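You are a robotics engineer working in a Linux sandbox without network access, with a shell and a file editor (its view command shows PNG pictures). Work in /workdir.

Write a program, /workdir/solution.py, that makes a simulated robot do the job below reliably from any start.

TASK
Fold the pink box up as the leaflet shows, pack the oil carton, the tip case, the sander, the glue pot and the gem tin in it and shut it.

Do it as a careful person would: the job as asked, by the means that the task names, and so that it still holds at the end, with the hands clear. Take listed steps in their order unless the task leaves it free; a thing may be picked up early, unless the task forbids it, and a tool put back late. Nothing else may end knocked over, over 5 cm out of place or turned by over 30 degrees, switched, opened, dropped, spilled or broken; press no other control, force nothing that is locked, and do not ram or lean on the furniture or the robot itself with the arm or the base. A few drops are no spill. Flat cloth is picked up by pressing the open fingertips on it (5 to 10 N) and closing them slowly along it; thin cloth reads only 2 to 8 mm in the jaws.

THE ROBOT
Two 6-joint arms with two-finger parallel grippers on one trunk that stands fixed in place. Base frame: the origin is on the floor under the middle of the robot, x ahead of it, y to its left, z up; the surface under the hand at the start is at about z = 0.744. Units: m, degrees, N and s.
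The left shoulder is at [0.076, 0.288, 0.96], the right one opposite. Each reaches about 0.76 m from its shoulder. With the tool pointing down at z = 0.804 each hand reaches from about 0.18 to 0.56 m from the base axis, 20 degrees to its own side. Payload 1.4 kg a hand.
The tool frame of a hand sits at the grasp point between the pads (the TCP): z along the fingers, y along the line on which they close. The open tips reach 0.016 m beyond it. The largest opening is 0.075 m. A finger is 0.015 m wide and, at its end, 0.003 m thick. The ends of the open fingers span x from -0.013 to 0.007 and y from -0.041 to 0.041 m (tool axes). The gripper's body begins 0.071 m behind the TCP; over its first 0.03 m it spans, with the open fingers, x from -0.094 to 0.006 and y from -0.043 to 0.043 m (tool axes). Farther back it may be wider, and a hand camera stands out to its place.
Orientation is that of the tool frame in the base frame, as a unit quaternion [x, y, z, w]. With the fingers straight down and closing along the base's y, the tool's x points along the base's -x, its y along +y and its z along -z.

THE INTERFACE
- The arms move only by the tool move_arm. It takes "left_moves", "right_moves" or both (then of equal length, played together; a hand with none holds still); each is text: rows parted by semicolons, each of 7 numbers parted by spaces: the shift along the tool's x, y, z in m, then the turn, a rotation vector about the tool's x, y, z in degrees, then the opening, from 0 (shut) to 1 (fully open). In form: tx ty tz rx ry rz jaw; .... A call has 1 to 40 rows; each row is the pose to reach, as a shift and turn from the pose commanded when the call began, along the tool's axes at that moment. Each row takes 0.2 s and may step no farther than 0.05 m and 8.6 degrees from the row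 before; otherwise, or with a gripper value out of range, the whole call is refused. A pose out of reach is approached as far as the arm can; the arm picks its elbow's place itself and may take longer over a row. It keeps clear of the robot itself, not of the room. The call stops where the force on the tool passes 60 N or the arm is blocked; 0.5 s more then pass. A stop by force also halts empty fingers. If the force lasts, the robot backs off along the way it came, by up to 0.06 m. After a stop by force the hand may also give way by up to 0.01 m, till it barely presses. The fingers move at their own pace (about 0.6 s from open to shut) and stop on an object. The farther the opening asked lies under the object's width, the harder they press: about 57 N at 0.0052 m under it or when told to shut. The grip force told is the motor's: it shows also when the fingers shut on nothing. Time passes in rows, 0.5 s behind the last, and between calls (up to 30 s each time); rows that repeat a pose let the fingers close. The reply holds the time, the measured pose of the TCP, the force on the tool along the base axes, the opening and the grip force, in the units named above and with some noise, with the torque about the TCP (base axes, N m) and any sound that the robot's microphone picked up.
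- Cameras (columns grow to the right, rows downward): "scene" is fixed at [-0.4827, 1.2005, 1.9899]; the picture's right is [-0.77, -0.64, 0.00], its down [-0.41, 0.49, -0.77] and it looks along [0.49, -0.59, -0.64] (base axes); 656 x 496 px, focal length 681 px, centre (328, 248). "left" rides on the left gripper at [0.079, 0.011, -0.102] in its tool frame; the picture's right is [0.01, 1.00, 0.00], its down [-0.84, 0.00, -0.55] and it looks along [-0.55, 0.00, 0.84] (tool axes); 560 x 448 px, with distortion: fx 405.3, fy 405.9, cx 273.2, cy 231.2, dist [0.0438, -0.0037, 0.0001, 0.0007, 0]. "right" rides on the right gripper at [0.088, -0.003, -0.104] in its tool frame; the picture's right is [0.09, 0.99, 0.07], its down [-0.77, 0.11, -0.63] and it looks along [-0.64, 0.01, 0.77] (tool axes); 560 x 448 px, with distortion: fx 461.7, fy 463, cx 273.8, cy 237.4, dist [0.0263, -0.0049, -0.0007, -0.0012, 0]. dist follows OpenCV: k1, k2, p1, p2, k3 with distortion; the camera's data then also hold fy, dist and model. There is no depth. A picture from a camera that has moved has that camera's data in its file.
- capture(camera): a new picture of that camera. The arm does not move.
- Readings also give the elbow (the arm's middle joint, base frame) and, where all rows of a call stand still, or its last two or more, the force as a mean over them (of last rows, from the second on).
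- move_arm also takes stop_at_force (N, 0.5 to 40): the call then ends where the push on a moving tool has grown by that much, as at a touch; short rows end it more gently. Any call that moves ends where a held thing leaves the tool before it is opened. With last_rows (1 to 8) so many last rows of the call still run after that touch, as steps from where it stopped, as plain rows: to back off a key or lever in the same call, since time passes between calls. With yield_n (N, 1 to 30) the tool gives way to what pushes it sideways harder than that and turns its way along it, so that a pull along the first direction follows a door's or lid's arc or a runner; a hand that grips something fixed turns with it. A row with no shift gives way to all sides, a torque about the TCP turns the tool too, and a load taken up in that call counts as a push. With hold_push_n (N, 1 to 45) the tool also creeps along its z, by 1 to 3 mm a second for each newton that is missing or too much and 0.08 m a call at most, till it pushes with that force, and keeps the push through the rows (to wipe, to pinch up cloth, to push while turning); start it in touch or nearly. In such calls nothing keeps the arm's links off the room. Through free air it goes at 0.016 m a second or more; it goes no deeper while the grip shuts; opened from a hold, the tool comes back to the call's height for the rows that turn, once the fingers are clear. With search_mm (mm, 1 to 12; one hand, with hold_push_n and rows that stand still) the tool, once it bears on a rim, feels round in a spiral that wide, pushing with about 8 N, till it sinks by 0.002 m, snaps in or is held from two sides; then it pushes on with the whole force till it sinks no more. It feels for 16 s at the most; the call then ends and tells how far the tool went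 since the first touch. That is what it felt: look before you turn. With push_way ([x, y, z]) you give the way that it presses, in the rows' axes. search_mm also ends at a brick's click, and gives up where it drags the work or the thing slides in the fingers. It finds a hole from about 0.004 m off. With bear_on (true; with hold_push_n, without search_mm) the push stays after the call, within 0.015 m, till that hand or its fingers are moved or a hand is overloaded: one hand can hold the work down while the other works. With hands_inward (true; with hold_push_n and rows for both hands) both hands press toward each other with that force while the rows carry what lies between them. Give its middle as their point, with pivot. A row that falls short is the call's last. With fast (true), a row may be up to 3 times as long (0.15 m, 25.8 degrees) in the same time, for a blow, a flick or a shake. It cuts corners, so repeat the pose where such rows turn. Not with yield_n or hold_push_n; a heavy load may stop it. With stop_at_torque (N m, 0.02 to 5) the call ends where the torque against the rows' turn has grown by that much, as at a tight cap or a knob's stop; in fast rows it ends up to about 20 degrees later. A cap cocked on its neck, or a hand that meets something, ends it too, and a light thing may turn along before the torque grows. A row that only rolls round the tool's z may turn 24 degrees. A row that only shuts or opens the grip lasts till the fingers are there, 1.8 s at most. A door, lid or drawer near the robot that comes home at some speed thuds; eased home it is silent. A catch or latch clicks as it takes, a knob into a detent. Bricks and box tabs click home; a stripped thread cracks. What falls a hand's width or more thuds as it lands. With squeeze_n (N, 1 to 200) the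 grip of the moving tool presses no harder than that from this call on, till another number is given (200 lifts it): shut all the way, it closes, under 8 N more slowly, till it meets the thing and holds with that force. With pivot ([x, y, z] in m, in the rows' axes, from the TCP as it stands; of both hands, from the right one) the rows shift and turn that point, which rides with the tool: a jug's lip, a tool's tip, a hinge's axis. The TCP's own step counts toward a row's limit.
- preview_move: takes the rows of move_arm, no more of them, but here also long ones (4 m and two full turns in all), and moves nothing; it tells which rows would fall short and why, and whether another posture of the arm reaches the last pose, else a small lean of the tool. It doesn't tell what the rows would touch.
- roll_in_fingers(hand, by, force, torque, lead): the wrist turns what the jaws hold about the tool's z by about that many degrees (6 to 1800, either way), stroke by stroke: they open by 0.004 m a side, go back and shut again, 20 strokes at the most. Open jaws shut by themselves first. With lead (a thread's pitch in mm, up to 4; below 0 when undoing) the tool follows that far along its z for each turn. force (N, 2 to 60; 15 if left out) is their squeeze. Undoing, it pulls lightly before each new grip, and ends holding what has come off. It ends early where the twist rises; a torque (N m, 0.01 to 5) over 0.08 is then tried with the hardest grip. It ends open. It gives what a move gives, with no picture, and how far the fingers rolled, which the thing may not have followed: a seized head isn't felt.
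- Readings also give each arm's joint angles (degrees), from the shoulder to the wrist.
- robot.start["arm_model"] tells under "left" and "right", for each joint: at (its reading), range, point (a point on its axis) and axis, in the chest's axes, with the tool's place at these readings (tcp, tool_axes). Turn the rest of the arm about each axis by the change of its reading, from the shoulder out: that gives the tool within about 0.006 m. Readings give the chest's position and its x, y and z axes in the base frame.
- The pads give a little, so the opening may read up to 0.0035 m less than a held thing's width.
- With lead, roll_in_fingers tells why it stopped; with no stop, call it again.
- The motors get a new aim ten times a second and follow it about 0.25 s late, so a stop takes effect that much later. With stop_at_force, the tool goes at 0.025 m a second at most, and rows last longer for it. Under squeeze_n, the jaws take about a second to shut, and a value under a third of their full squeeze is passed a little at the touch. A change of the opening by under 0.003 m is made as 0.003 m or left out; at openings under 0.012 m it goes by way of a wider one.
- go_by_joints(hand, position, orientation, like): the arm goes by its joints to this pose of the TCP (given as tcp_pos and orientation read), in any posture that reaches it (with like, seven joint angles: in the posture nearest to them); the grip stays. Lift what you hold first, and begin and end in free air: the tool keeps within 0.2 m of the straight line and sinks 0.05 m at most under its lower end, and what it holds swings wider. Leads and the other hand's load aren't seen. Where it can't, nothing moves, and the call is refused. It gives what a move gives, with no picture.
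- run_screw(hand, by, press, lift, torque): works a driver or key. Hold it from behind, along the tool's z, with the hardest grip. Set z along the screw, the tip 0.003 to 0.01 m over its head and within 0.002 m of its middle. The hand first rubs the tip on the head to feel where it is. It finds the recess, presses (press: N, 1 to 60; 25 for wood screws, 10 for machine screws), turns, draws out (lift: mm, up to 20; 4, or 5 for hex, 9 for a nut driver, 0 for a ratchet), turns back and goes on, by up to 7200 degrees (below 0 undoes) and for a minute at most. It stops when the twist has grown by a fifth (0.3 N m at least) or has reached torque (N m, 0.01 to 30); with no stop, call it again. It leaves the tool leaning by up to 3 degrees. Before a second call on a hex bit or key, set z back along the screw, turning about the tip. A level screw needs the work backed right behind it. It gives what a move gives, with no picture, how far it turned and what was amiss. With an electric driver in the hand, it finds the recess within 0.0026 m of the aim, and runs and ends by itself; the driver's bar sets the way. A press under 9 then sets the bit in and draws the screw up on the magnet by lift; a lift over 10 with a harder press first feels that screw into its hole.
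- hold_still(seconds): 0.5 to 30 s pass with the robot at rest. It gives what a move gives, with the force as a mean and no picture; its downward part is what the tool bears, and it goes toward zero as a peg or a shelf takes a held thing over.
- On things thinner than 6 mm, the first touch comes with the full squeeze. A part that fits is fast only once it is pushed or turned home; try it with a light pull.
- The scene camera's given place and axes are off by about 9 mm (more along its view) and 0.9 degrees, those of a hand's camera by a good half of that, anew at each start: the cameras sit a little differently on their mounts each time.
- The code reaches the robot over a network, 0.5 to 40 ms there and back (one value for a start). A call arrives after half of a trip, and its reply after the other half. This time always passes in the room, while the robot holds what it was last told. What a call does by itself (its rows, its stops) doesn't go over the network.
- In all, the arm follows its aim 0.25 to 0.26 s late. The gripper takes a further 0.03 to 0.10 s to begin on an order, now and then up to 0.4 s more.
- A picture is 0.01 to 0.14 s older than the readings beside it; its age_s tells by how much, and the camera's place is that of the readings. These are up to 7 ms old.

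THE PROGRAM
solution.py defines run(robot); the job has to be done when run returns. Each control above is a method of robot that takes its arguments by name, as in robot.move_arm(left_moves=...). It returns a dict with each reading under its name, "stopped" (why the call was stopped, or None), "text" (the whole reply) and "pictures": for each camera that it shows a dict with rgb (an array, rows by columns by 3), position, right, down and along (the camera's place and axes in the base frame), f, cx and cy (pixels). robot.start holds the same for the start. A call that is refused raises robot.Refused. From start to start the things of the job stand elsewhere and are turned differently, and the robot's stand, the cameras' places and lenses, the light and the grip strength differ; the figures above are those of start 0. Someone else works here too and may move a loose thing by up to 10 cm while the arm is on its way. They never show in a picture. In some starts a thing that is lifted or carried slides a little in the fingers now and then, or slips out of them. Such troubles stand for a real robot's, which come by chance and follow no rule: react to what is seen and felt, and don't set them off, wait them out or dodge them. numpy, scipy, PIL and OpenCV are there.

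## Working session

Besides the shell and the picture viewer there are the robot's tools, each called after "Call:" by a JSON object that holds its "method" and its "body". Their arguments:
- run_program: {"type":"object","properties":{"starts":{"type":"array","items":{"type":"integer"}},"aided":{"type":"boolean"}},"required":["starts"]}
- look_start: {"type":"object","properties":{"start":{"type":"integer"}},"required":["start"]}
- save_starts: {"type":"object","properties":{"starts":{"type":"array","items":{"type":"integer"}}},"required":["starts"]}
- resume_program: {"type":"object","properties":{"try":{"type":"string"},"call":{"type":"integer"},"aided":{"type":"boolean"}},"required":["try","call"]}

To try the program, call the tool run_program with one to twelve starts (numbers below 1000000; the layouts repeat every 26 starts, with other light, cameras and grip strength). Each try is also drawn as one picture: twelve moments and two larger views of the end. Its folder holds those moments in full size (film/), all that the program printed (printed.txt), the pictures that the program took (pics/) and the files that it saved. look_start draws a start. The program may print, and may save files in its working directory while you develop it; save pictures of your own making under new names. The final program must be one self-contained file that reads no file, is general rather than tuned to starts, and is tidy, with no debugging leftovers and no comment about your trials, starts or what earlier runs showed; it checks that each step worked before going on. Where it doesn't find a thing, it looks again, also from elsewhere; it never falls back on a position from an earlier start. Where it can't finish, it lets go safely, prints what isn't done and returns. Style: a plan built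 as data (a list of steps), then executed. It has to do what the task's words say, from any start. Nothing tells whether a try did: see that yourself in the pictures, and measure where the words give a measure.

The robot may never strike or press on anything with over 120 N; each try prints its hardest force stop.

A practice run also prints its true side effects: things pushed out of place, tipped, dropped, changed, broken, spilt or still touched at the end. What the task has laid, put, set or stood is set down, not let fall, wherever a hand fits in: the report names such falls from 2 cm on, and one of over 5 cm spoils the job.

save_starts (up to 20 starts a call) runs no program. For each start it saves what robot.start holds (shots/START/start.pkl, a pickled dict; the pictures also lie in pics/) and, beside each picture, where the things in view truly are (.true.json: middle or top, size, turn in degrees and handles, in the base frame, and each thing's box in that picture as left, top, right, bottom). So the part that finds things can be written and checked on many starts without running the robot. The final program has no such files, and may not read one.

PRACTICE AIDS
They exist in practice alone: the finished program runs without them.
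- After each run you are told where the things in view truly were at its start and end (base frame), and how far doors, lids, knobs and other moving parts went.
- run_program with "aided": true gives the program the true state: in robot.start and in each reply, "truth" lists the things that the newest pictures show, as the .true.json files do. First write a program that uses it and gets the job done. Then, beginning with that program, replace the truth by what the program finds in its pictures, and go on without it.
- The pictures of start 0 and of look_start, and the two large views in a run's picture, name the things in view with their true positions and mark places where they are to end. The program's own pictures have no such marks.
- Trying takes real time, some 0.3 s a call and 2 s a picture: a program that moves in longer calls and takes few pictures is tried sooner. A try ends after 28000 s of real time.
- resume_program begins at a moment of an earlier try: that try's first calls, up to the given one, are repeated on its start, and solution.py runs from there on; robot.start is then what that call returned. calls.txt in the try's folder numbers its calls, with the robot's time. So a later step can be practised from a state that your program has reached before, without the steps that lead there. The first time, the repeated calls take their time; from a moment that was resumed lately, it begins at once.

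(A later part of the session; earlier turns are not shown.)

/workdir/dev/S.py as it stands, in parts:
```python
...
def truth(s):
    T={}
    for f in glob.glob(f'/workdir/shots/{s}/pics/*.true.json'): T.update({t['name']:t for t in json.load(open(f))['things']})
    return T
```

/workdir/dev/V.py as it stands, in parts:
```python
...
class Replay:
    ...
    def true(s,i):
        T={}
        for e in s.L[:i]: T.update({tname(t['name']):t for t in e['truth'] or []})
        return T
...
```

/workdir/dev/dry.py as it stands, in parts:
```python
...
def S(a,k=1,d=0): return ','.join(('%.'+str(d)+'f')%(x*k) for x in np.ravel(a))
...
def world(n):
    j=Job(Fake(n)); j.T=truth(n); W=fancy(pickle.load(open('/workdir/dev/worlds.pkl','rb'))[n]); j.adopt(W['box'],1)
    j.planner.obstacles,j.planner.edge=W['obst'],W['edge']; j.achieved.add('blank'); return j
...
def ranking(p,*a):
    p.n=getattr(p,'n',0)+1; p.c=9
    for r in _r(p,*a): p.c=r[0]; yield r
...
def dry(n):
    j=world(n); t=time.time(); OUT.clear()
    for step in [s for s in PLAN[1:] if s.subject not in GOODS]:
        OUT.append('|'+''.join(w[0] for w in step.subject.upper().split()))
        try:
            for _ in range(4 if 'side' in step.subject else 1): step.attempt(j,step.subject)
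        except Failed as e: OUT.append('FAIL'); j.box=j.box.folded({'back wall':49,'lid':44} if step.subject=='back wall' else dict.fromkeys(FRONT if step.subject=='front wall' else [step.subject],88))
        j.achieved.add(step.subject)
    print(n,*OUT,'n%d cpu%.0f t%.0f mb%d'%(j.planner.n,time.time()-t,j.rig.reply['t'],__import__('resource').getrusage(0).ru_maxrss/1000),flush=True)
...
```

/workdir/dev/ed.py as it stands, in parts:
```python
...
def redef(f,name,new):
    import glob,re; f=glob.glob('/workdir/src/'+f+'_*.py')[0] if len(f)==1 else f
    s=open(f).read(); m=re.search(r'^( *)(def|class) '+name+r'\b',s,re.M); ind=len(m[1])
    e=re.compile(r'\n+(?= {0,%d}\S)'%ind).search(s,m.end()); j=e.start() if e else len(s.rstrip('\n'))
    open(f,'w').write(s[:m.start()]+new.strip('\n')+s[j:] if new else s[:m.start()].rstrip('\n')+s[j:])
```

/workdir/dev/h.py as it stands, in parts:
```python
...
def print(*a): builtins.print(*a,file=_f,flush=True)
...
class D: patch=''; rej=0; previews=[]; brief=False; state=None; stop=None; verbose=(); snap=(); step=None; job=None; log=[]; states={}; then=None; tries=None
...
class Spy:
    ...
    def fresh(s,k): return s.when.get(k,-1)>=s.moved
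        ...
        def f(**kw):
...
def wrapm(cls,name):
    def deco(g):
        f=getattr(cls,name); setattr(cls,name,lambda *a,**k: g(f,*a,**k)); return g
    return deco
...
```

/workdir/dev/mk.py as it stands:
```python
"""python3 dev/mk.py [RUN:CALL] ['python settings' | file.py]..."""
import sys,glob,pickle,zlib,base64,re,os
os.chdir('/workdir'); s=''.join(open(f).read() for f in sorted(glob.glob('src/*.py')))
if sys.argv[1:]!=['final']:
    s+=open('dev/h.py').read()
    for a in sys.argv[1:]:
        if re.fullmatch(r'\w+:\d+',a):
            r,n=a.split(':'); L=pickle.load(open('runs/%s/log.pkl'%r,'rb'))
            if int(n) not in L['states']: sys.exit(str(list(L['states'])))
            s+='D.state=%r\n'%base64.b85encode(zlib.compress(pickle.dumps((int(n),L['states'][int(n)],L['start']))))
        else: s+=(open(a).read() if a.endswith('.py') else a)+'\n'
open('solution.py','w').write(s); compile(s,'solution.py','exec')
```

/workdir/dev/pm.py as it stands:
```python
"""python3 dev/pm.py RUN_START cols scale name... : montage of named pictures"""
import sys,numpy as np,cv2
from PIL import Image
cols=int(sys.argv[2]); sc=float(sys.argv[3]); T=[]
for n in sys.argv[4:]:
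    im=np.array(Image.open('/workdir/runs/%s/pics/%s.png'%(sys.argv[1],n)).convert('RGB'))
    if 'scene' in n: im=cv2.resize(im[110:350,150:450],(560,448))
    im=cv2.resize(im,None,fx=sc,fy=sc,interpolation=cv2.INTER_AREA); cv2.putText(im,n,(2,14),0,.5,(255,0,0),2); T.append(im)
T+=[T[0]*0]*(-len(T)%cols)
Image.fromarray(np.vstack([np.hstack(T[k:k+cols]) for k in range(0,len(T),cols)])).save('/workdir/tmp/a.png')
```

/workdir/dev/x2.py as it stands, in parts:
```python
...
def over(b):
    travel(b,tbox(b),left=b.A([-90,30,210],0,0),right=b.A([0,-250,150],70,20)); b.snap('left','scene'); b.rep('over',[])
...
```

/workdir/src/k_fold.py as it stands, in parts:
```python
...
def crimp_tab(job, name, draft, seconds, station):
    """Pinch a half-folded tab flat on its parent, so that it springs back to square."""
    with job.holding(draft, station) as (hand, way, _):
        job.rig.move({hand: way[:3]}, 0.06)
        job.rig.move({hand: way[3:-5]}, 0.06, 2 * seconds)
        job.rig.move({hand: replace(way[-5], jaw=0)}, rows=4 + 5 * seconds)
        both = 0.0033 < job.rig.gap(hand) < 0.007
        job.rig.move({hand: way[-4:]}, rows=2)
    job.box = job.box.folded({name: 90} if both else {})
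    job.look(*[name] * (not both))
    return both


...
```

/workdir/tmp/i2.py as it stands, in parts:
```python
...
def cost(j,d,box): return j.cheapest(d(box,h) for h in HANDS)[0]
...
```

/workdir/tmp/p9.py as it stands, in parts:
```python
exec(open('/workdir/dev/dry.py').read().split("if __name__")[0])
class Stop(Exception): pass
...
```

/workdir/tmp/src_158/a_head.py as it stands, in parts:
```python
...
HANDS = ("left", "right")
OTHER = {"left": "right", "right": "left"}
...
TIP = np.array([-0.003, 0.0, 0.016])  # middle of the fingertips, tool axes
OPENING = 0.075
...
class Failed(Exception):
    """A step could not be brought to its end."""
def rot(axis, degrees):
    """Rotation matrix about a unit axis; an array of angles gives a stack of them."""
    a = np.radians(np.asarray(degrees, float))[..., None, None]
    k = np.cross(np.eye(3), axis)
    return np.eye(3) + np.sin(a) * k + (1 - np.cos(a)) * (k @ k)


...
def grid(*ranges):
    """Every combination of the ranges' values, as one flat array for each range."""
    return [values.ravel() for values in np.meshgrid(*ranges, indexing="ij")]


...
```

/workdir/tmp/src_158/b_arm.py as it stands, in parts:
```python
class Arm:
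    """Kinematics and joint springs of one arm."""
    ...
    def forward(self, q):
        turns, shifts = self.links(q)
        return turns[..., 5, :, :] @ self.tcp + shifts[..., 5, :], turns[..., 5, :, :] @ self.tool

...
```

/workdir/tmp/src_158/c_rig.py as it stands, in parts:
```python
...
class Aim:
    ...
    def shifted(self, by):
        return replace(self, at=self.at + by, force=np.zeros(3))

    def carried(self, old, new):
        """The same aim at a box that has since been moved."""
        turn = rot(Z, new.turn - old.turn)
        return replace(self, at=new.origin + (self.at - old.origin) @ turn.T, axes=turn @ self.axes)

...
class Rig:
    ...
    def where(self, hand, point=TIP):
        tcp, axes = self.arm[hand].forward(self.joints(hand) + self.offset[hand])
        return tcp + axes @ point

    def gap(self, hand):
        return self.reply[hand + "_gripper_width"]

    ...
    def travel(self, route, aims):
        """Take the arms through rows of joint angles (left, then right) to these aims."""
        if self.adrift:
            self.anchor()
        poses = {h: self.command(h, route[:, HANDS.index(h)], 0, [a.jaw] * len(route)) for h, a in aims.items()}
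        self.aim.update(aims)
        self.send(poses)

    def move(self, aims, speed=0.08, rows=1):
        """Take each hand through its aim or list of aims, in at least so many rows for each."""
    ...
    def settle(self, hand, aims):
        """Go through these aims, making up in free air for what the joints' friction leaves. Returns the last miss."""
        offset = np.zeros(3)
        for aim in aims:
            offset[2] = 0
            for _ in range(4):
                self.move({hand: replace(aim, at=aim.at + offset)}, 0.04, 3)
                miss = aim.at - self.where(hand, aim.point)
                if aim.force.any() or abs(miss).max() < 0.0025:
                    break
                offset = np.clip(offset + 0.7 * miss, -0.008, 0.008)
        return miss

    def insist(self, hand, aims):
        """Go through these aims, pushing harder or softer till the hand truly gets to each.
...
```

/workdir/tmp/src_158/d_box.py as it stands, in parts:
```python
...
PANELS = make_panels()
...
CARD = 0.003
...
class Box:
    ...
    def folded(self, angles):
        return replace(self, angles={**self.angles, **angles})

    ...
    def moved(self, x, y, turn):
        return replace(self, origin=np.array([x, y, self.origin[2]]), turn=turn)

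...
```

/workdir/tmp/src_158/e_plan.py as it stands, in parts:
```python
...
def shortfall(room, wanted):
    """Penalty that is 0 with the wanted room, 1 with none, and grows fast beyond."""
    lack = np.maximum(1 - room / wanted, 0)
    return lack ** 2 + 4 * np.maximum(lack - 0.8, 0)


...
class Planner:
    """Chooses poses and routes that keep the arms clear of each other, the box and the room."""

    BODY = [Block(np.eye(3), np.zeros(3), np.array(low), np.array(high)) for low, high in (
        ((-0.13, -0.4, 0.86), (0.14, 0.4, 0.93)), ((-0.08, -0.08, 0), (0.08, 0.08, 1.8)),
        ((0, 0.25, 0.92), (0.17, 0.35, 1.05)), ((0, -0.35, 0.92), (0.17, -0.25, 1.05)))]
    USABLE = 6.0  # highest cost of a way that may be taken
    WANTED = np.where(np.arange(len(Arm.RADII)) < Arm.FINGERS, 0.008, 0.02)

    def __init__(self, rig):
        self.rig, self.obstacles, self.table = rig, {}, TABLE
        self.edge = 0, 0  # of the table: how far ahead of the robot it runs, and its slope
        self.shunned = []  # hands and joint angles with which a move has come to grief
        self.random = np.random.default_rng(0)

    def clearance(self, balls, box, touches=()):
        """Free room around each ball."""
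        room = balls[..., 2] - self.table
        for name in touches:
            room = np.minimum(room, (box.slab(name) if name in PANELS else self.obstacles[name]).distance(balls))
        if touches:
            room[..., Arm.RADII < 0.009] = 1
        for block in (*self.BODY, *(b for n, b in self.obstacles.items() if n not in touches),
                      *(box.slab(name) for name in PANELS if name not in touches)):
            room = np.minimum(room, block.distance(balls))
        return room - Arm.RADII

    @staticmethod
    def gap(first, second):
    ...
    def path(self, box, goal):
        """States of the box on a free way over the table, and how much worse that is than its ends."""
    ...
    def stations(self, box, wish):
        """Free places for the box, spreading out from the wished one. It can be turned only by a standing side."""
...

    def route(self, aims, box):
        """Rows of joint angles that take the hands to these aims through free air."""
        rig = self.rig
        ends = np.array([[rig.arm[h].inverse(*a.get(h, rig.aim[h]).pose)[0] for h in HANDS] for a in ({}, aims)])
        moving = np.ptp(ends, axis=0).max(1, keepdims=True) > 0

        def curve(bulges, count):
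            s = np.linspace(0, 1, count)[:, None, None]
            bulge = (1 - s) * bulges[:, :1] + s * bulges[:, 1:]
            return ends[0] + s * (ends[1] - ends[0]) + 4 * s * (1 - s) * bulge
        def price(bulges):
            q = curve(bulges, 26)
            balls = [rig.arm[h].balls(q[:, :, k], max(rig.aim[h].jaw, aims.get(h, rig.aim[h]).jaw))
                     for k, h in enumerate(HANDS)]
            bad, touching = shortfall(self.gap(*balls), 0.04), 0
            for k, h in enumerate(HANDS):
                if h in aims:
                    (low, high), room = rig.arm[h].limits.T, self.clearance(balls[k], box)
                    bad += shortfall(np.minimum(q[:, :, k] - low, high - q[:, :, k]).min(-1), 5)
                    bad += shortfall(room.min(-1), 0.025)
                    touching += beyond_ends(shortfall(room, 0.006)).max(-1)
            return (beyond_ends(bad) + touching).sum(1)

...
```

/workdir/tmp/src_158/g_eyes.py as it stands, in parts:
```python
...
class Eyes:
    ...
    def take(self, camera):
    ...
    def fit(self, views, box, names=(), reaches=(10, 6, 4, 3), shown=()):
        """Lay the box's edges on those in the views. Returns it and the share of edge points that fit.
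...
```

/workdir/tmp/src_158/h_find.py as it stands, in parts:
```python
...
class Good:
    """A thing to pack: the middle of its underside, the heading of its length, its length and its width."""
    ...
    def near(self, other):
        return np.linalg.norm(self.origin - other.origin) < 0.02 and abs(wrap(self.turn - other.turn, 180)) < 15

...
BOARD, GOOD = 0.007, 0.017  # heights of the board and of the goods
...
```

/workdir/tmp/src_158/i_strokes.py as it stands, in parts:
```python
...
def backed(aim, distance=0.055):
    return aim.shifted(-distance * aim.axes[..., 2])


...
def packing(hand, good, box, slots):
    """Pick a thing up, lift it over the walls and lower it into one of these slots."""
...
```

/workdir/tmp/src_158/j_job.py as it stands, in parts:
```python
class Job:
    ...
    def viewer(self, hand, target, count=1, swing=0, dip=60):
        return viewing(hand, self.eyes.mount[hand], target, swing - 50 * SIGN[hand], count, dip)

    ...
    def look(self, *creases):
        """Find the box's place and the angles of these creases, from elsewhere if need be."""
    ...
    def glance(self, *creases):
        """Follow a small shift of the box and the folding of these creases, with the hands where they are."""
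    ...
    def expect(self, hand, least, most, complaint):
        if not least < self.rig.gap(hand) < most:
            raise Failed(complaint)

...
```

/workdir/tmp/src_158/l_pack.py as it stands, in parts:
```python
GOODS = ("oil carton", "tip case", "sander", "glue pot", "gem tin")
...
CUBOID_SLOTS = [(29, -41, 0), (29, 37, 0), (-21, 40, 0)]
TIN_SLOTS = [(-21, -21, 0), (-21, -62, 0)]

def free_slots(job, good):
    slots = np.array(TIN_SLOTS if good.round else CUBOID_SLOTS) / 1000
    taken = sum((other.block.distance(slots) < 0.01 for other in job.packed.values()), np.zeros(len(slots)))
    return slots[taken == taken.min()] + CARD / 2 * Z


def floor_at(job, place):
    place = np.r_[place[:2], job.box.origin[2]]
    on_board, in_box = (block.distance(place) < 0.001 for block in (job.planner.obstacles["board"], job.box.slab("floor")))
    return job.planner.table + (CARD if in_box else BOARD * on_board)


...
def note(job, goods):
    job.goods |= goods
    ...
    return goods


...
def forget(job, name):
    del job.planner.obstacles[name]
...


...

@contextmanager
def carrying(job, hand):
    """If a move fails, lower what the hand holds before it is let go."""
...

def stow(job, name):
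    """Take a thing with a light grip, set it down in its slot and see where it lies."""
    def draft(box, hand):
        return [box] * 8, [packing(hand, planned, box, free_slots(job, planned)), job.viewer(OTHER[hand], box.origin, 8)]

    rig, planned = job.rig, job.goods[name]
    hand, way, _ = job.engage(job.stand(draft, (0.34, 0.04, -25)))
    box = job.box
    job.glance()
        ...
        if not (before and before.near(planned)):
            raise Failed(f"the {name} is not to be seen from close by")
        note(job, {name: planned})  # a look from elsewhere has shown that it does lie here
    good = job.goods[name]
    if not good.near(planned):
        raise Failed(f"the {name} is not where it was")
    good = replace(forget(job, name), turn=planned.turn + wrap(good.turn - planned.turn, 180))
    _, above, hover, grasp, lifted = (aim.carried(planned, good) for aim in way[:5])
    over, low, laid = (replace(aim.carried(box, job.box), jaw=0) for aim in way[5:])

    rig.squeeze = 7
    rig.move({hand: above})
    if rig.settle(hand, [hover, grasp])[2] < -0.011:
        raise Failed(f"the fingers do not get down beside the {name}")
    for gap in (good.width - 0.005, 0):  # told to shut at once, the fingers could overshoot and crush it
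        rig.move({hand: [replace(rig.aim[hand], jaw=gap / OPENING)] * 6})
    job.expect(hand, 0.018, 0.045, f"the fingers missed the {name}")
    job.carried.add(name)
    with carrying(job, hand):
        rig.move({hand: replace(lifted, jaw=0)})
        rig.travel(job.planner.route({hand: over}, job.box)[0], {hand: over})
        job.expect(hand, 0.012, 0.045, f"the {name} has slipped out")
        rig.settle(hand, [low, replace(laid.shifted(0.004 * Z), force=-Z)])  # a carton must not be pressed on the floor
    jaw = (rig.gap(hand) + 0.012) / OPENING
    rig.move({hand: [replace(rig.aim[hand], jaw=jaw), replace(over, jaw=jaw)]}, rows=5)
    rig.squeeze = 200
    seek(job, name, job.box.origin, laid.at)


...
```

View /workdir/tmp/a.png

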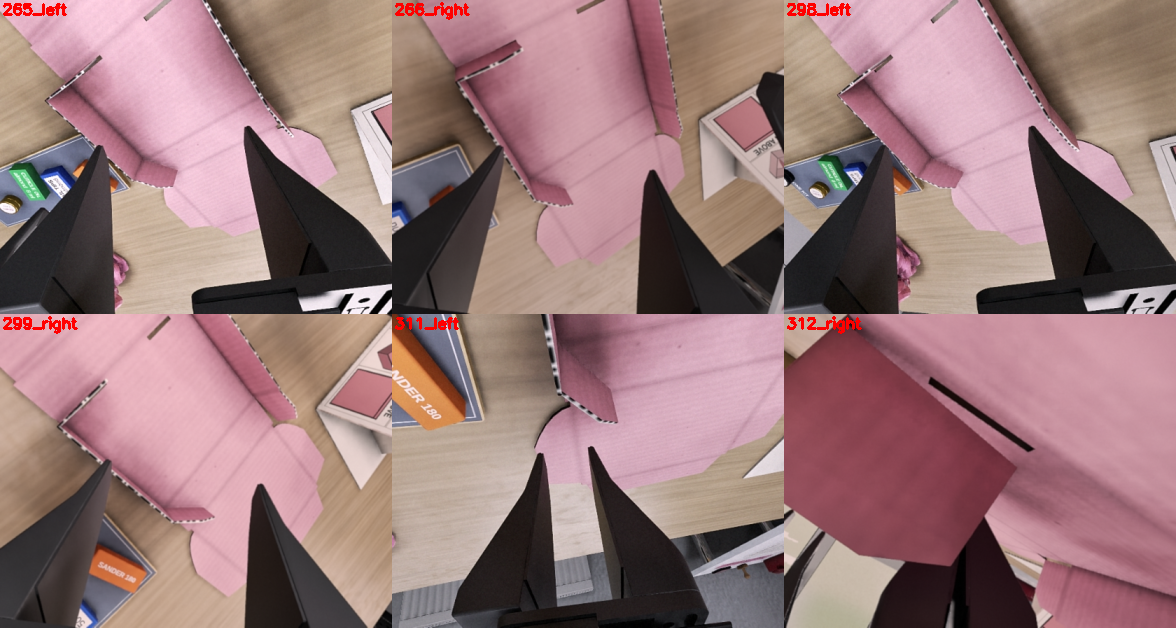

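```bash
cd /workdir && ls runs/158_start231/pics | grep left.png | sed 's/_left.png//' | sort -n | awk '$1>560 && $1<1150' | tr '\n' ' '; sed -n '725,1125p' runs/158_start231/calls.txt | awk '{printf "%s", ($4=="capture"?"C":($4=="move_arm"?"m":($4=="preview_move"?"p":"g"))); if ($1%50==0) printf "(%s)\n",$1}'
```

```text
572 581 592 599 610 628 637 648 666 675 689 695 715 724 734 740 760 769 780 808 817 828 834 840 846 861 883 909 921 924 931 937 943 951 972 1020 1032 1042 1048 1066 1069 1087 1093 1113 1119 1142 1148 pmmmmppmCCCppppmmCCCmmmmmp(750)
pmCCCppppppppppppppppppmmmmppmCCCppppmmCCCmmgmmppm(800)
CCCppmCCCppmCCCppmCCCpppppppppppmCCCCmmmmmmmmmmmmm(850)
mmppmCCCppppppppppppppppmmmmppmCCCppppppppmCCCCggm(900)
mggCCCppmCCCppmCCCppppmCCCCmmmmmmmmmmmmmmppmCCCppp(950)
pppppppppppppppppppppppppppppppppppmmmmppmCCCppppp(1000)
pppmCCCCggmmggCCCppmCCCppppppppppppppmCCCCmmmmmmmm(1050)
mmmmmmppmCCCppmCCCCmmmmmmmmmmmmmppmCCCppmCCCCmmmmm(1100)
mmmmmggmmmmppmCCCppmCCCpp
```

```bash
cd /workdir && python3 dev/pm.py 158_start231 3 .7 1048_left 1066_left 1067_right 1087_left 1088_right 1119_left
```

```text
(no output)
```

View /workdir/tmp/a.png

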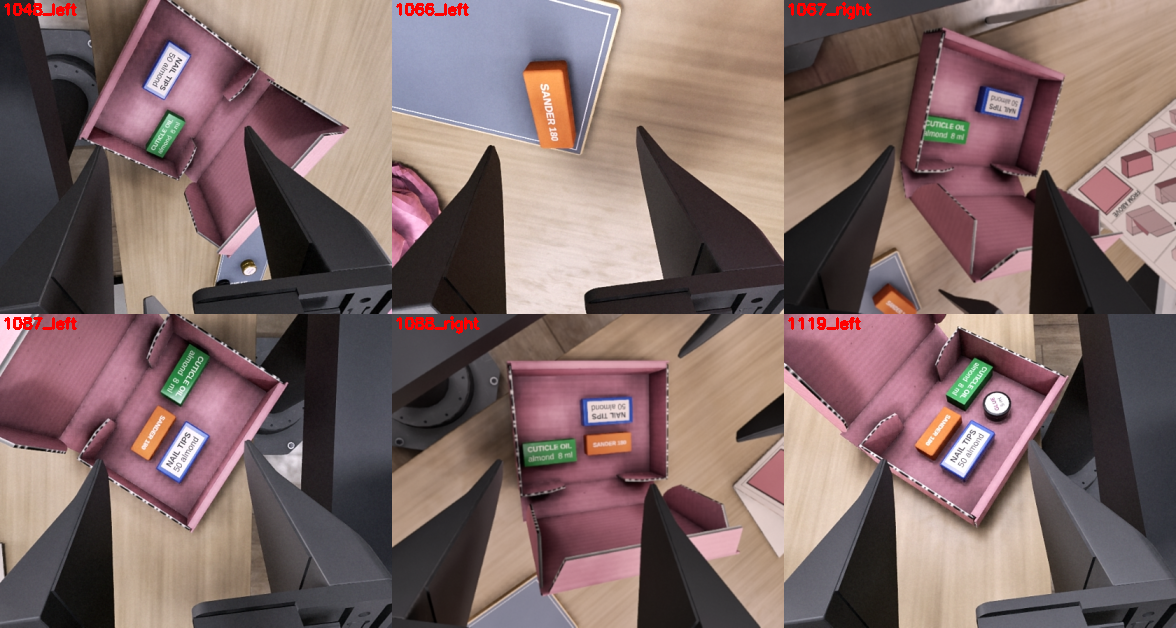

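```bash
cd /workdir && cp -r src tmp/src_168 && cat dev/S.py && python3 - <<'E'
import sys; sys.path.insert(0,'dev'); from ed import *
sub('e','''    def clearance(self, balls, box, touches=()):''','''    def clearance(self, balls, box, touches=(), radii=Arm.RADII):''')
sub('e','''        return room - Arm.RADII

''','''        return room - radii

''')
sub('e','''    def route(self, aims, box):
        """Rows of joint angles that take the hands to these aims through free air."""''','''    def route(self, aims, box, laden=False):
        """Rows of joint angles that take the hands to these aims through free air, and a price for lack of room."""''')
sub('e','''                    bad += shortfall(np.minimum(q[:, :, k] - low''','''                    if laden:
                        tcp, axes = rig.arm[h].forward(q[:, :, k])
                        load = tcp[:, :, None] + self.LOAD @ np.swapaxes(axes, 2, 3)
                        room = np.concatenate([room, self.clearance(load, box, radii=0.02)], 2)
                    bad += shortfall(np.minimum(q[:, :, k] - low''')
sub('e','''0.008, 0.02)

''','''0.008, 0.02)
    LOAD = TIP + np.outer((-0.03, 0, 0.03), X) - 0.008 * Z  # middles of the balls around a held thing

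''')
E
ls shots | tr '\n' ' '; python3 - <<'E'
import json,glob
t=json.load(open(glob.glob('/workdir/shots/3/pics/*scene.true.json')[0]))
for x in (t if isinstance(t,list) else t.get('things',t)):
    if 'pink' not in x['name']: print({k:v for k,v in x.items() if k in('name','centre','yaw','size')})
E
```

```text
import glob,pickle,json,re,sys
for _f in sorted(glob.glob('/workdir/src/*.py')): exec(compile(open(_f).read(),_f,'exec'))
from PIL import Image
np.set_printoptions(precision=3, suppress=True, linewidth=200)
def start(s): return pickle.load(open(f'/workdir/shots/{s}/start.pkl','rb'))
def truth(s):
    T={}
    for f in glob.glob(f'/workdir/shots/{s}/pics/*.true.json'): T.update({t['name']:t for t in json.load(open(f))['things']})
    return T
0 1 10 11 12 13 14 15 16 17 18 19 2 20 21 22 23 24 25 3 4 5 6 7 8 9 {'name': 'oil carton', 'centre': [0.475, -0.04, 0.766], 'size': [0.07, 0.03, 0.018], 'yaw': 128.0}
{'name': 'tip case', 'centre': [0.459, -0.105, 0.765], 'size': [0.072, 0.036, 0.016], 'yaw': -27.0}
{'name': 'sander', 'centre': [0.418, -0.153, 0.766], 'size': [0.057, 0.024, 0.019], 'yaw': 137.0}
{'name': 'glue pot', 'centre': [0.398, -0.2, 0.765], 'size': [0.032, 0.032, 0.016], 'yaw': -120.0}
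{'name': 'gem tin', 'centre': [0.329, -0.201, 0.765], 'size': [0.035, 0.035, 0.016], 'yaw': 180.0}
```

Call:
{"method": "save_starts", "body": {"starts": [211,231]}}

```text
shots/211: start.pkl, pics/000_scene.true.json, pics/000_right.true.json, pics/000_left.true.json
shots/231: start.pkl, pics/000_scene.true.json, pics/000_right.true.json, pics/000_left.true.json
```

```bash
cd /workdir && cat > tmp/r1.py <<'E'
import sys; exec(open('/workdir/dev/dry.py').read())
def go(a):
    n,pose=a
    j=world(n%26); T=truth(n)
    j.box=j.box.folded({**dict.fromkeys(PANELS,90),'floor':0,'back wall':45,'lid':42,'flap':65}); j.achieved.add('front wall')
    j.planner.obstacles['board'].high[2]=BOARD
    G={k:Good(np.r_[T[k]['centre'][:2],j.planner.table+BOARD],T[k]['yaw'] if T[k]['size'][0]!=T[k]['size'][1] else 0,*T[k]['size'][:2]) for k in GOODS if k in T}
    note(j,G)
    j.box=j.box.moved(*pose) if pose else next(j.planner.stations(j.box,(0.34,0.04,-25)))
    out=[]
    for k,g in G.items():
        for h in HANDS:
            r=list(islice(j.planner.ranking([j.box]*8,[packing(h,g,j.box,free_slots(j,g)),j.viewer(OTHER[h],j.box.origin,8)]),1))
            if not r or r[0][0]>2.5: continue
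            c,w=r[0]; keep=dict(j.rig.aim); forget(j,k)
            j.rig.aim={x:replace(w[x][4],jaw=0 if x==h else 1) for x in HANDS}; t=time.time()
            p=[j.planner.route({h:replace(w[h][5],jaw=0)},j.box,L)[1] for L in (0,1,1)]
            out.append('%s %s%.1f[%s]'%(k[:3],h[0],c,S(p,1,1))); j.rig.aim=keep; note(j,{k:g})
    print(n,S(j.box.origin[:2],100),'%.0f'%j.box.turn,*out,flush=True)
import multiprocessing as mp; mp.Pool(2).map(go,[(211,(.305,.07,-58)),(211,None),(231,None),(12,None),(14,None),(16,None)],1)
E
time python3 tmp/r1.py
```

```text
211 34,8 -30 tip r1.1[0.0,0.0,0.0] san r0.4[0.0,0.0,0.0] glu r0.1[0.0,0.0,0.0] gem l1.5[0.0,0.0,0.0] gem r0.1[0.0,0.0,0.0]
211 30,7 -58 oil r0.4[0.0,0.0,0.0] tip r0.4[0.0,0.0,0.0] san r0.2[0.0,0.0,0.0] glu r0.2[0.0,0.0,0.0] gem l1.4[0.0,0.0,0.0] gem r0.2[0.0,0.0,0.0]
231 32,10 -30 oil l1.0[0.0,0.0,0.3] oil r0.4[0.0,0.0,0.0] tip r1.8[0.1,0.0,0.0] glu r0.1[0.0,0.0,0.0] gem r0.1[0.0,0.0,0.0]
12 40,2 -20 oil r0.7[0.0,0.0,0.0] tip r0.2[0.0,0.0,0.0] san r0.7[0.0,0.0,0.0] glu l0.8[0.0,0.0,0.0] glu r0.1[0.0,0.0,0.0] gem r0.1[0.0,0.0,0.0]
14 34,4 -30 oil r0.2[0.0,0.0,0.0] tip r0.4[0.0,0.0,0.0] san r0.3[0.0,0.0,0.0] glu r0.2[0.0,0.0,0.0] gem r0.1[0.0,0.0,0.0]
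16 38,16 -50 oil r1.9[0.0,0.0,0.0] tip l0.8[0.0,0.0,0.0] tip r0.2[0.0,0.0,0.0] san l0.8[14.2,23.2,18.6] san r0.2[0.0,0.0,0.0] glu r0.1[0.0,0.0,0.0]
real	0m31.426s
user	0m51.453s
sys	0m3.611s
```

```bash
cd /workdir && python3 - <<'E'
import sys; sys.path.insert(0,'dev'); from ed import *
redef('l','free_slots','''
def free_slots(job, good):
    """The slots that are free, each moved a little away from what has come to lie too near."""
    nudges = np.c_[tuple(grid(range(-16, 17, 2), range(-16, 17, 2), (0,)))]
    places = (np.array(TIN_SLOTS if good.round else CUBOID_SLOTS)[:, None] + nudges) / 1000 + CARD / 2 * Z
    half = np.array([good.width + 0.012, good.length, GOOD]) / 2
    rooms = [([0.064, 0.089, 1] - abs(places) - half).min(2)]
    rooms += [(abs(places - other.origin) - np.ptp(other.corners, axis=0) / 2 - half).max(2) for other in job.packed.values()]
    costs = shortfall(np.array(rooms), 0.008).sum(0) + ((nudges / 40) ** 2).sum(1)
    return np.array([row[cost.argmin()] for row, cost in zip(places, costs) if cost.min() < costs.min() + 1])
''')
s=open('src/l_pack.py').read()
a=s.index('@contextmanager\ndef carrying'); b=s.index('def stow')
s=s[:a]+'''def carry(job, hand, aim):
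    """Lift a held thing to this aim's height, and take it there."""
    now, aim = job.rig.aim[hand], replace(aim, jaw=0)
    job.rig.move({hand: replace(now.shifted(max(aim.at[2] - now.at[2], 0) * Z), jaw=0)})
    route, price = job.planner.route({hand: aim}, job.box, laden=True)
    if price > 2:
        raise Failed("there is no free way for the load")
    job.rig.travel(route, {hand: aim})


def set_down(rig, hand, aim):
    """Lower a held thing till it barely bears, for a carton must not be pressed, and leave it there."""
    aim = replace(aim, jaw=0)
    if rig.settle(hand, [aim.shifted(0.025 * Z), replace(aim.shifted(0.004 * Z), force=-Z)])[2] < -0.008:
        raise Failed("the load has met something on its way down")
    jaw = (rig.gap(hand) + 0.012) / OPENING
    rig.move({hand: [replace(rig.aim[hand], jaw=jaw), replace(aim.shifted(0.08 * Z), jaw=jaw)]}, rows=5)


@contextmanager
def carrying(job, hand, grasp):
    """If a move fails, put what the hand holds back where it was."""
    try:
        yield
    except Failed:
        for _ in range(3 if job.rig.gap(hand) > 0.012 else 0):
            with suppress(Failed):
                carry(job, hand, backed(grasp, 0.085))
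                set_down(job.rig, hand, grasp)
                break
        raise


'''+s[b:]
open('src/l_pack.py','w').write(s)
sub('l','''    over, low, laid = (replace(aim.carried(box, job.box), jaw=0) for aim in way[5:])
''','''    over, _, laid = way[5:]
''')
a=s.index('    with carrying(job, hand):'); b=s.index('    rig.squeeze = 200\n    seek')
sub('l',s[a:b],'''    with carrying(job, hand, grasp):
        rig.move({hand: replace(lifted, jaw=0)})
        carry(job, hand, over.carried(box, job.box))
        job.glance()
        rig.move({hand: replace(over.carried(box, job.box), jaw=0)})
        job.expect(hand, 0.012, 0.045, f"the {name} has slipped out")
        set_down(rig, hand, laid.carried(box, job.box))
''')
sub('c','''        """Go through these aims, making up in free air for what the joints' friction leaves. Returns the last miss."""''',
'''        """Go through these aims, making up for what the joints' friction leaves, till held up. Returns the last miss."""''')
sub('c','''-0.008, 0.008)
        return miss''','''-0.008, 0.008)
            if miss[2] < -0.011:
                break
        return miss''')
sub('k','''    job.box = job.box.folded({name: 90} if both else {})
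    job.look(*[name] * (not both))
    return both
''','''    if not both:
        raise Failed(f"the {name} has escaped the pinch")
    job.box = job.box.folded({name: 90})
    job.look()
    return True
''')
E
cat src/f_view.py | sed -n 40,107p; grep -h -o "settle [^\\]*\\\\" runs/152_*/log.txt | awk '{split($4,a,","); print a[3]}' | sort -n | uniq -c | tr '\n' ';'; grep -c "gap" runs/152_*/log.txt | head -3
```

```text
        """Leave out what an arm covers."""
        depths, middles, radii = self.depths(balls), self.pixels(balls), 1.15 * Arm.RADII + 0.003
        ring = rot(Z, np.arange(0, 360, 30))[:, :2, 0]
        for group in Arm.GROUPS:
            rims = [middles[k] + ring * self.focal * radii[k] / depths[k] for k in group if depths[k] > 1.5 * radii[k]]
            if rims:
                cv2.fillConvexPoly(self.free, cv2.convexHull(np.vstack(rims).astype(np.int32)), 0)

    def face(self, box, name):
        """Offset from a panel's middle plane to the face that this camera sees."""
        turn, shift = box.frame(name)
        return np.sign((self.place - shift) @ turn[:, 2]) * CARD / 2 * Z

    def render(self, box, shrink=1):
        """Picture of the box: each face bears its panel's number, cut edges and the room 0."""
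        def remoteness(name):
            covered = name == "floor" or "front ear" in name and box.angles["inner wall"] > 45
            return covered + np.linalg.norm(box.place(name, PANELS[name].outline.mean(0)) - self.place)

        image = np.zeros(np.array(self.pink.shape) // shrink, np.uint8)
        for name in sorted(PANELS, key=remoteness, reverse=True):
            (turn, shift), face, (ends, out) = box.frame(name), self.face(box, name), CUTS[name]
            ends = ends[(((self.place - shift) @ turn - ends[:, 0]) * out).sum(1) > 0]
            rims = np.concatenate([ends + face, ends[:, ::-1] - face], 1)
            for shapes, number in ((rims, 0), ([PANELS[name].outline + face], list(PANELS).index(name) + 1)):
                corners = (self.pixels(box.place(name, shapes)) + 0.5) / shrink - 0.5
                cv2.fillPoly(image, list((corners * 16).astype(np.int32)), number, shift=4)
        return image

    def from_above(self, image, xs, ys, height):
        """What a picture shows of a level plane: one row for each x, one column for each y."""
        pixels = self.pixels(np.stack(np.meshgrid(xs, ys, height, indexing="ij"), -1)[:, :, 0]).astype(np.float32)
        return cv2.remap(image, pixels, None, cv2.INTER_LINEAR)

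    @cached_property
    def votes(self):
        """At half size: how much each pixel speaks for a face of the box, and for a border of one."""
        contrast = cv2.morphologyEx(self.logs[..., 1], cv2.MORPH_GRADIENT, np.ones((3, 3)))
        return [cv2.resize(image * self.free, None, fx=0.5, fy=0.5, interpolation=cv2.INTER_AREA)
                for image in (self.card, np.minimum(8 * contrast, 2) - 0.6)]

    def agreement(self, box):
        """How pink the picture is on the box's faces, and how rich in contrast along their borders."""
        image, (faces, borders) = self.render(box, 2), self.votes
        outlines = cv2.morphologyEx(image, cv2.MORPH_GRADIENT, cv2.getStructuringElement(cv2.MORPH_CROSS, (3, 3)))
        return faces[image > 0].sum() + borders[outlines > 0].sum()

    def edges(self, box):
        """The box's edge points that should show: panel names, flat coordinates, and normals in the picture."""
        image, found = self.render(box), []
        for number, (name, panel) in enumerate(PANELS.items(), 1):
            flat, out = panel.border[0] + self.face(box, name), panel.border[1]
            at, beyond, along = self.pixels(box.place(name, [flat, flat + out / 1000, flat + np.cross(out, Z) / 1000]))
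            normals = unit(along - at) @ [[0, 1], [-1, 0]]
            normals *= np.sign(((beyond - at) * normals).sum(1, keepdims=True))
            shows = (self.sample(image, at - 2 * normals) == number) & (self.sample(self.free, at) > 0)
            shows &= (self.sample(image, at + 1.5 * normals) == 0) | (self.sample(image, at + 2.5 * normals) == 0)
            found += [(name, flat[shows], normals[shows])] if shows.any() else []
        return found

    def nearest_edge(self, at, normals, reach):
        """How far along each normal (pixels) the pink ends; not a number where it doesn't."""
        steps = np.arange(-reach - 1.5, reach + 1.6, 0.5)
        line = at[:, None] + normals[:, None] * steps[:, None]
        card, free = self.sample(self.card, line, 1), self.sample(self.free, line)
        drop = (card[:, :-6] - card[:, 6:] + card[:, 2:-4] - card[:, 4:-2]) * free[:, :-6] * free[:, 6:]
        best = np.argmax(drop * np.exp(-0.7 * (steps[3:-3] / reach) ** 2), 1)
        return np.where(drop[np.arange(len(best)), best] > 0.6, steps[3:-3][best], np.nan)
      2 -3;     10 -2;     20 -1;     19 -0;     25 0;     31 1;     18 2;      6 3;      4 4;      1 5;      1 7;runs/152_start100/log.txt:18
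runs/152_start101/log.txt:17
runs/152_start102/log.txt:17
```

```bash
cd /workdir && cat > tmp/d169.py <<'E'
_sd=set_down
def set_down(rig,hand,aim):
    j=D.job; sp=rig.robot; B=rot(Z,j.box.turn); o=[]
    for c in (hand,OTHER[hand]):
        e=copy(j.eyes); e.SURE=2; v=j.eyes.take(c); b,s=e.fit([v],j.box,(),(30,20,12,8,5,3)); o.append('%s %.2f %s,%.1f'%(c[0],s,S((b.origin-j.box.origin)@B,1000),b.turn-j.box.turn))
    at=rig.where(hand,aim.point); t=sp.T.get('pink box')
    for k in GOODS:
        if k in sp.T and sp.fresh(k) and np.linalg.norm(sp.T[k]['centre']-at)<.04: o.append('held %s'%S((sp.T[k]['centre']-at)@B,1000))
    print('  OVER aim',S((aim.at-j.box.origin)@B,1000),'x',S(aim.axes[:,0]@B,1,1),*o)
    _sd(rig,hand,aim)
_fs=free_slots
@wrapm(Planner,'route')
def _(f,p,*a,**k):
    r=f(p,*a,**k)
    if k: print('    price %.1f'%r[1],'\\')
    return r
E
python3 dev/mk.py tmp/d169.py
```

```text
(no output)
```

Call:
{"method": "run_program", "body": {"starts": [231,211,220], "aided": true}}

```text
start 231: the program ran to its end; ended at 1503 s after 1160 calls; force stops 0; side effects: none; picture: runs/170_start231/film.png
truly, at the start (base frame, m): pink box middle [0.378, 0.195, 0.743], turned -90.0 degrees; oil carton middle [0.448, -0.096, 0.76], turned -19.0 degrees; pink box inside top [0.38, 0.195, 0.745], turned -90.0 degrees; tip case middle [0.476, -0.049, 0.759], turned 174.0 degrees; sander middle [0.483, 0.014, 0.76], turned 16.0 degrees; glue pot middle [0.426, -0.236, 0.759], turned 151.0 degrees; gem tin middle [0.474, -0.175, 0.76], turned -121.0 degrees; pink box front wall middle [0.278, 0.194, 0.743], turned to -0.0 degrees (shut 90.0, open 0.0); pink box right side middle [0.379, 0.074, 0.743], turned to 0.0 degrees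 (shut 90.0, open 0.0); pink box wall top middle [0.25, 0.194, 0.743], turned to -0.0 degrees (shut 90.0, open 0.0); pink box back wall middle [0.479, 0.195, 0.743], turned to -0.0 degrees (shut 90.0, open 0.0); pink box right front ear middle [0.277, 0.073, 0.743], turned to -0.0 degrees (shut 90.0, open 0.0); pink box inner wall middle [0.223, 0.194, 0.743], turned to -0.0 degrees (shut 90.0, open 0.0); pink box right back ear middle [0.479, 0.075, 0.743], turned to 0.0 degrees (shut 90.0, open 0.0); pink box left side middle [0.377, 0.315, 0.743], turned to 0.0 degrees (shut 90.0, open 0.0); pink box left front ear middle [0.275, 0.314, 0.743], turned to -0.0 degrees (shut 90.0, open 0.0)
truly, at the end (base frame, m): pink box middle [0.363, 0.182, 0.743], turned -11.0 degrees; pink box inside top [0.363, 0.183, 0.745], turned -11.0 degrees; pink box wall top middle [0.349, 0.11, 0.791], turned to 86.9 degrees (shut 90.0, open 0.0); pink box lid middle [0.364, 0.188, 0.789], turned to 93.8 degrees (shut 90.0, open 0.0); pink box inner wall middle [0.35, 0.113, 0.768], turned to 92.2 degrees (shut 90.0, open 0.0); pink box front wall middle [0.348, 0.106, 0.767], turned to 89.4 degrees (shut 90.0, open 0.0); pink box lid flap middle [0.351, 0.118, 0.767], turned to 86.0 degrees (shut 90.0, open 0.0); pink box left front ear middle [0.283, 0.122, 0.767], turned to 89.6 degrees (shut 90.0, open 0.0); pink box left back ear middle [0.309, 0.267, 0.767], turned to 89.6 degrees (shut 90.0, open 0.0); pink box back wall middle [0.378, 0.258, 0.767], turned to 88.1 degrees (shut 90.0, open 0.0); pink box left lid wing middle [0.274, 0.203, 0.77], turned to 92.0 degrees (shut 90.0, open 0.0); pink box left side middle [0.268, 0.2, 0.767], turned to 90.4 degrees (shut 90.0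, open 0.0); pink box right lid wing middle [0.453, 0.169, 0.77], turned to 93.0 degrees (shut 90.0, open 0.0); pink box right side middle [0.458, 0.163, 0.767], turned to 89.5 degrees (shut 90.0, open 0.0); kit goods board middle [0.47, -0.107, 0.746], turned -1.0 degrees; leaflet middle [0.595, 0.596, 0.874], turned -84.0 degrees
truly, parts that move: pink box front wall turns from 90 (shut) to 0 (open) degrees: -0 at the start, -0.8 to 91 on the way, 89.4 at the end; pink box right side turns from 90 (shut) to 0 (open) degrees: 0 at the start, 0 to 144.5 on the way, 89.5 at the end; pink box wall top turns from 90 (shut) to 0 (open) degrees: -0 at the start, -0 to 96.5 on the way, 86.9 at the end; pink box back wall turns from 90 (shut) to 0 (open) degrees: -0 at the start, -1.3 to 90.6 on the way, 88.1 at the end; pink box right front ear turns from 90 (shut) to 0 (open) degrees: -0 at the start, -23.4 to 172 on the way, 89.6 at the end; pink box inner wall turns from 90 (shut) to 0 (open) degrees: -0 at the start, -0 to 112.7 on the way, 92.2 at the end; pink box right back ear turns from 90 (shut) to 0 (open) degrees: 0 at the start, -23.3 to 172 on the way, 89.5 at the end; pink box left side turns from 90 (shut) to 0 (open) degrees: 0 at the start, 0 to 143.7 on the way, 90.4 at the end

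start 211: the program ran to its end; ended at 1498 s after 1185 calls; force stops 0; side effects: none; picture: runs/170_start211/film.png
truly, at the start (base frame, m): pink box middle [0.432, 0.185, 0.749], turned -98.0 degrees; oil carton middle [0.475, -0.04, 0.766], turned 128.0 degrees; pink box inside top [0.434, 0.184, 0.751], turned -98.0 degrees; tip case middle [0.459, -0.105, 0.765], turned -27.0 degrees; sander middle [0.418, -0.153, 0.766], turned 137.0 degrees; glue pot middle [0.398, -0.2, 0.765], turned -120.0 degrees; gem tin middle [0.329, -0.201, 0.765], turned 180.0 degrees; kit goods board middle [0.412, -0.143, 0.752], turned -40.0 degrees; pink box wall top middle [0.305, 0.203, 0.749], turned to -0.0 degrees (shut 90.0, open 0.0); pink box front wall middle [0.333, 0.199, 0.749], turned to -0.0 degrees (shut 90.0, open 0.0); pink box inner wall middle [0.279, 0.207, 0.749], turned to -0.0 degrees (shut 90.0, open 0.0); pink box right front ear middle [0.314, 0.08, 0.749], turned to -0.0 degrees (shut 90.0, open 0.0); pink box right side middle [0.415, 0.065, 0.749], turned to 0.0 degrees (shut 90.0, open 0.0); pink box left front ear middle [0.348, 0.318, 0.749], turned to -0.0 degrees (shut 90.0, open 0.0); pink box left side middle [0.449, 0.304, 0.749], turned to 0.0 degrees (shut 90.0, open 0.0); pink box back wall middle [0.532, 0.17, 0.749], turned to -0.0 degrees (shut 90.0, open 0.0)
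truly, at the end (base frame, m): pink box middle [0.355, 0.122, 0.749], turned -21.0 degrees; pink box wall top middle [0.329, 0.053, 0.797], turned to 89.9 degrees (shut 90.0, open 0.0); pink box lid middle [0.358, 0.128, 0.798], turned to 92.0 degrees (shut 90.0, open 0.0); pink box left back ear middle [0.316, 0.215, 0.773], turned to 89.4 degrees (shut 90.0, open 0.0); pink box lid flap middle [0.332, 0.061, 0.779], turned to 87.5 degrees (shut 90.0, open 0.0); pink box left lid wing middle [0.271, 0.158, 0.78], turned to 92.1 degrees (shut 90.0, open 0.0); pink box inner wall middle [0.33, 0.057, 0.774], turned to 89.2 degrees (shut 90.0, open 0.0); pink box front wall middle [0.328, 0.05, 0.773], turned to 89.4 degrees (shut 90.0, open 0.0); pink box left side middle [0.265, 0.156, 0.773], turned to 90.1 degrees (shut 90.0, open 0.0); pink box back wall middle [0.383, 0.194, 0.773], turned to 87.3 degrees (shut 90.0, open 0.0); pink box right lid wing middle [0.442, 0.093, 0.78], turned to 92.4 degrees (shut 90.0, open 0.0); pink box right side middle [0.445, 0.087, 0.773], turned to 90.2 degrees (shut 90.0, open 0.0); kit goods board middle [0.412, -0.143, 0.752], turned -40.0 degrees
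truly, parts that move: pink box wall top turns from 90 (shut) to 0 (open) degrees: -0 at the start, -0 to 97.1 on the way, 89.9 at the end; pink box front wall turns from 90 (shut) to 0 (open) degrees: -0 at the start, -0.8 to 91.2 on the way, 89.4 at the end; pink box inner wall turns from 90 (shut) to 0 (open) degrees: -0 at the start, -0 to 111.4 on the way, 89.2 at the end; pink box right front ear turns from 90 (shut) to 0 (open) degrees: -0 at the start, -20.6 to 172 on the way, 89.6 at the end; pink box right side turns from 90 (shut) to 0 (open) degrees: 0 at the start, 0 to 143.5 on the way, 90.2 at the end; pink box left front ear turns from 90 (shut) to 0 (open) degrees: -0 at the start, -21 to 172 on the way, 89.6 at the end; pink box left side turns from 90 (shut) to 0 (open) degrees: 0 at the start, 0 to 143.7 on the way, 90.1 at the end; pink box back wall turns from 90 (shut) to 0 (open) degrees: -0 at the start, -1.4 to 90.6 on the way, 87.3 at the end

start 220: the program ran to its end; ended at 1524 s after 1040 calls; force stops 0; side effects: none; picture: runs/170_start220/film.png
truly, at the start (base frame, m): pink box middle [0.446, 0.083, 0.738], turned -95.0 degrees; oil carton middle [0.59, -0.176, 0.754], turned -69.0 degrees; pink box inside top [0.447, 0.083, 0.739], turned -95.0 degrees; tip case middle [0.539, -0.201, 0.753], turned -83.0 degrees; sander middle [0.47, -0.169, 0.754], turned -65.0 degrees; glue pot middle [0.375, -0.158, 0.754], turned 157.0 degrees; gem tin middle [0.417, -0.234, 0.755], turned -136.0 degrees; pink box inner wall middle [0.291, 0.096, 0.738], turned to -0.0 degrees (shut 90.0, open 0.0); pink box wall top middle [0.318, 0.094, 0.738], turned to -0.0 degrees (shut 90.0, open 0.0); pink box front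 wall middle [0.345, 0.091, 0.738], turned to -0.0 degrees (shut 90.0, open 0.0); pink box right front ear middle [0.334, -0.029, 0.738], turned to -0.0 degrees (shut 90.0, open 0.0); kit goods board middle [0.487, -0.193, 0.741], turned -88.0 degrees; pink box left front ear middle [0.353, 0.212, 0.738], turned to -0.0 degrees (shut 90.0, open 0.0); pink box right side middle [0.436, -0.037, 0.738], turned to 0.0 degrees (shut 90.0, open 0.0); pink box left side middle [0.455, 0.204, 0.738], turned to 0.0 degrees (shut 90.0, open 0.0); pink box back wall middle [0.546, 0.075, 0.738], turned to -0.0 degrees (shut 90.0, open 0.0)
truly, at the end (base frame, m): pink box middle [0.421, 0.096, 0.738], turned -19.0 degrees; pink box inside top [0.422, 0.098, 0.739], turned -19.0 degrees; pink box wall top middle [0.398, 0.026, 0.787], turned to 77.7 degrees (shut 90.0, open 0.0); pink box lid middle [0.424, 0.103, 0.786], turned to 92.7 degrees (shut 90.0, open 0.0); pink box lid flap middle [0.4, 0.034, 0.766], turned to 86.9 degrees (shut 90.0, open 0.0); pink box inner wall middle [0.399, 0.03, 0.764], turned to 101.3 degrees (shut 90.0, open 0.0); pink box front wall middle [0.397, 0.023, 0.762], turned to 89.5 degrees (shut 90.0, open 0.0); pink box left back ear middle [0.379, 0.188, 0.762], turned to 89.4 degrees (shut 90.0, open 0.0); pink box left lid wing middle [0.336, 0.129, 0.767], turned to 92.4 degrees (shut 90.0, open 0.0); pink box right lid wing middle [0.508, 0.071, 0.767], turned to 95.1 degrees (shut 90.0, open 0.0); pink box back wall middle [0.447, 0.17, 0.762], turned to 87.4 degrees (shut 90.0, open 0.0); pink box left side middle [0.33, 0.127, 0.762], turned to 89.7 degrees (shut 90.0, open 0.0); pink box right side middle [0.513, 0.065, 0.762],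 turned to 90.0 degrees (shut 90.0, open 0.0); kit goods board middle [0.497, -0.229, 0.741], turned -88.0 degrees
truly, parts that move: pink box inner wall turns from 90 (shut) to 0 (open) degrees: -0 at the start, -0.1 to 119.7 on the way, 101.3 at the end; pink box wall top turns from 90 (shut) to 0 (open) degrees: -0 at the start, -0.3 to 97.6 on the way, 77.7 at the end; pink box front wall turns from 90 (shut) to 0 (open) degrees: -0 at the start, -1.2 to 91.4 on the way, 89.5 at the end; pink box right front ear turns from 90 (shut) to 0 (open) degrees: -0 at the start, -21.4 to 172 on the way, 89.6 at the end; pink box left front ear turns from 90 (shut) to 0 (open) degrees: -0 at the start, -18.1 to 172 on the way, 89.6 at the end; pink box right side turns from 90 (shut) to 0 (open) degrees: 0 at the start, 0 to 143.8 on the way, 90 at the end; pink box left side turns from 90 (shut) to 0 (open) degrees: 0 at the start, 0 to 142.6 on the way, 89.7 at the end; pink box back wall turns from 90 (shut) to 0 (open) degrees: -0 at the start, -0.8 to 90.6 on the way, 87.4 at the end
```

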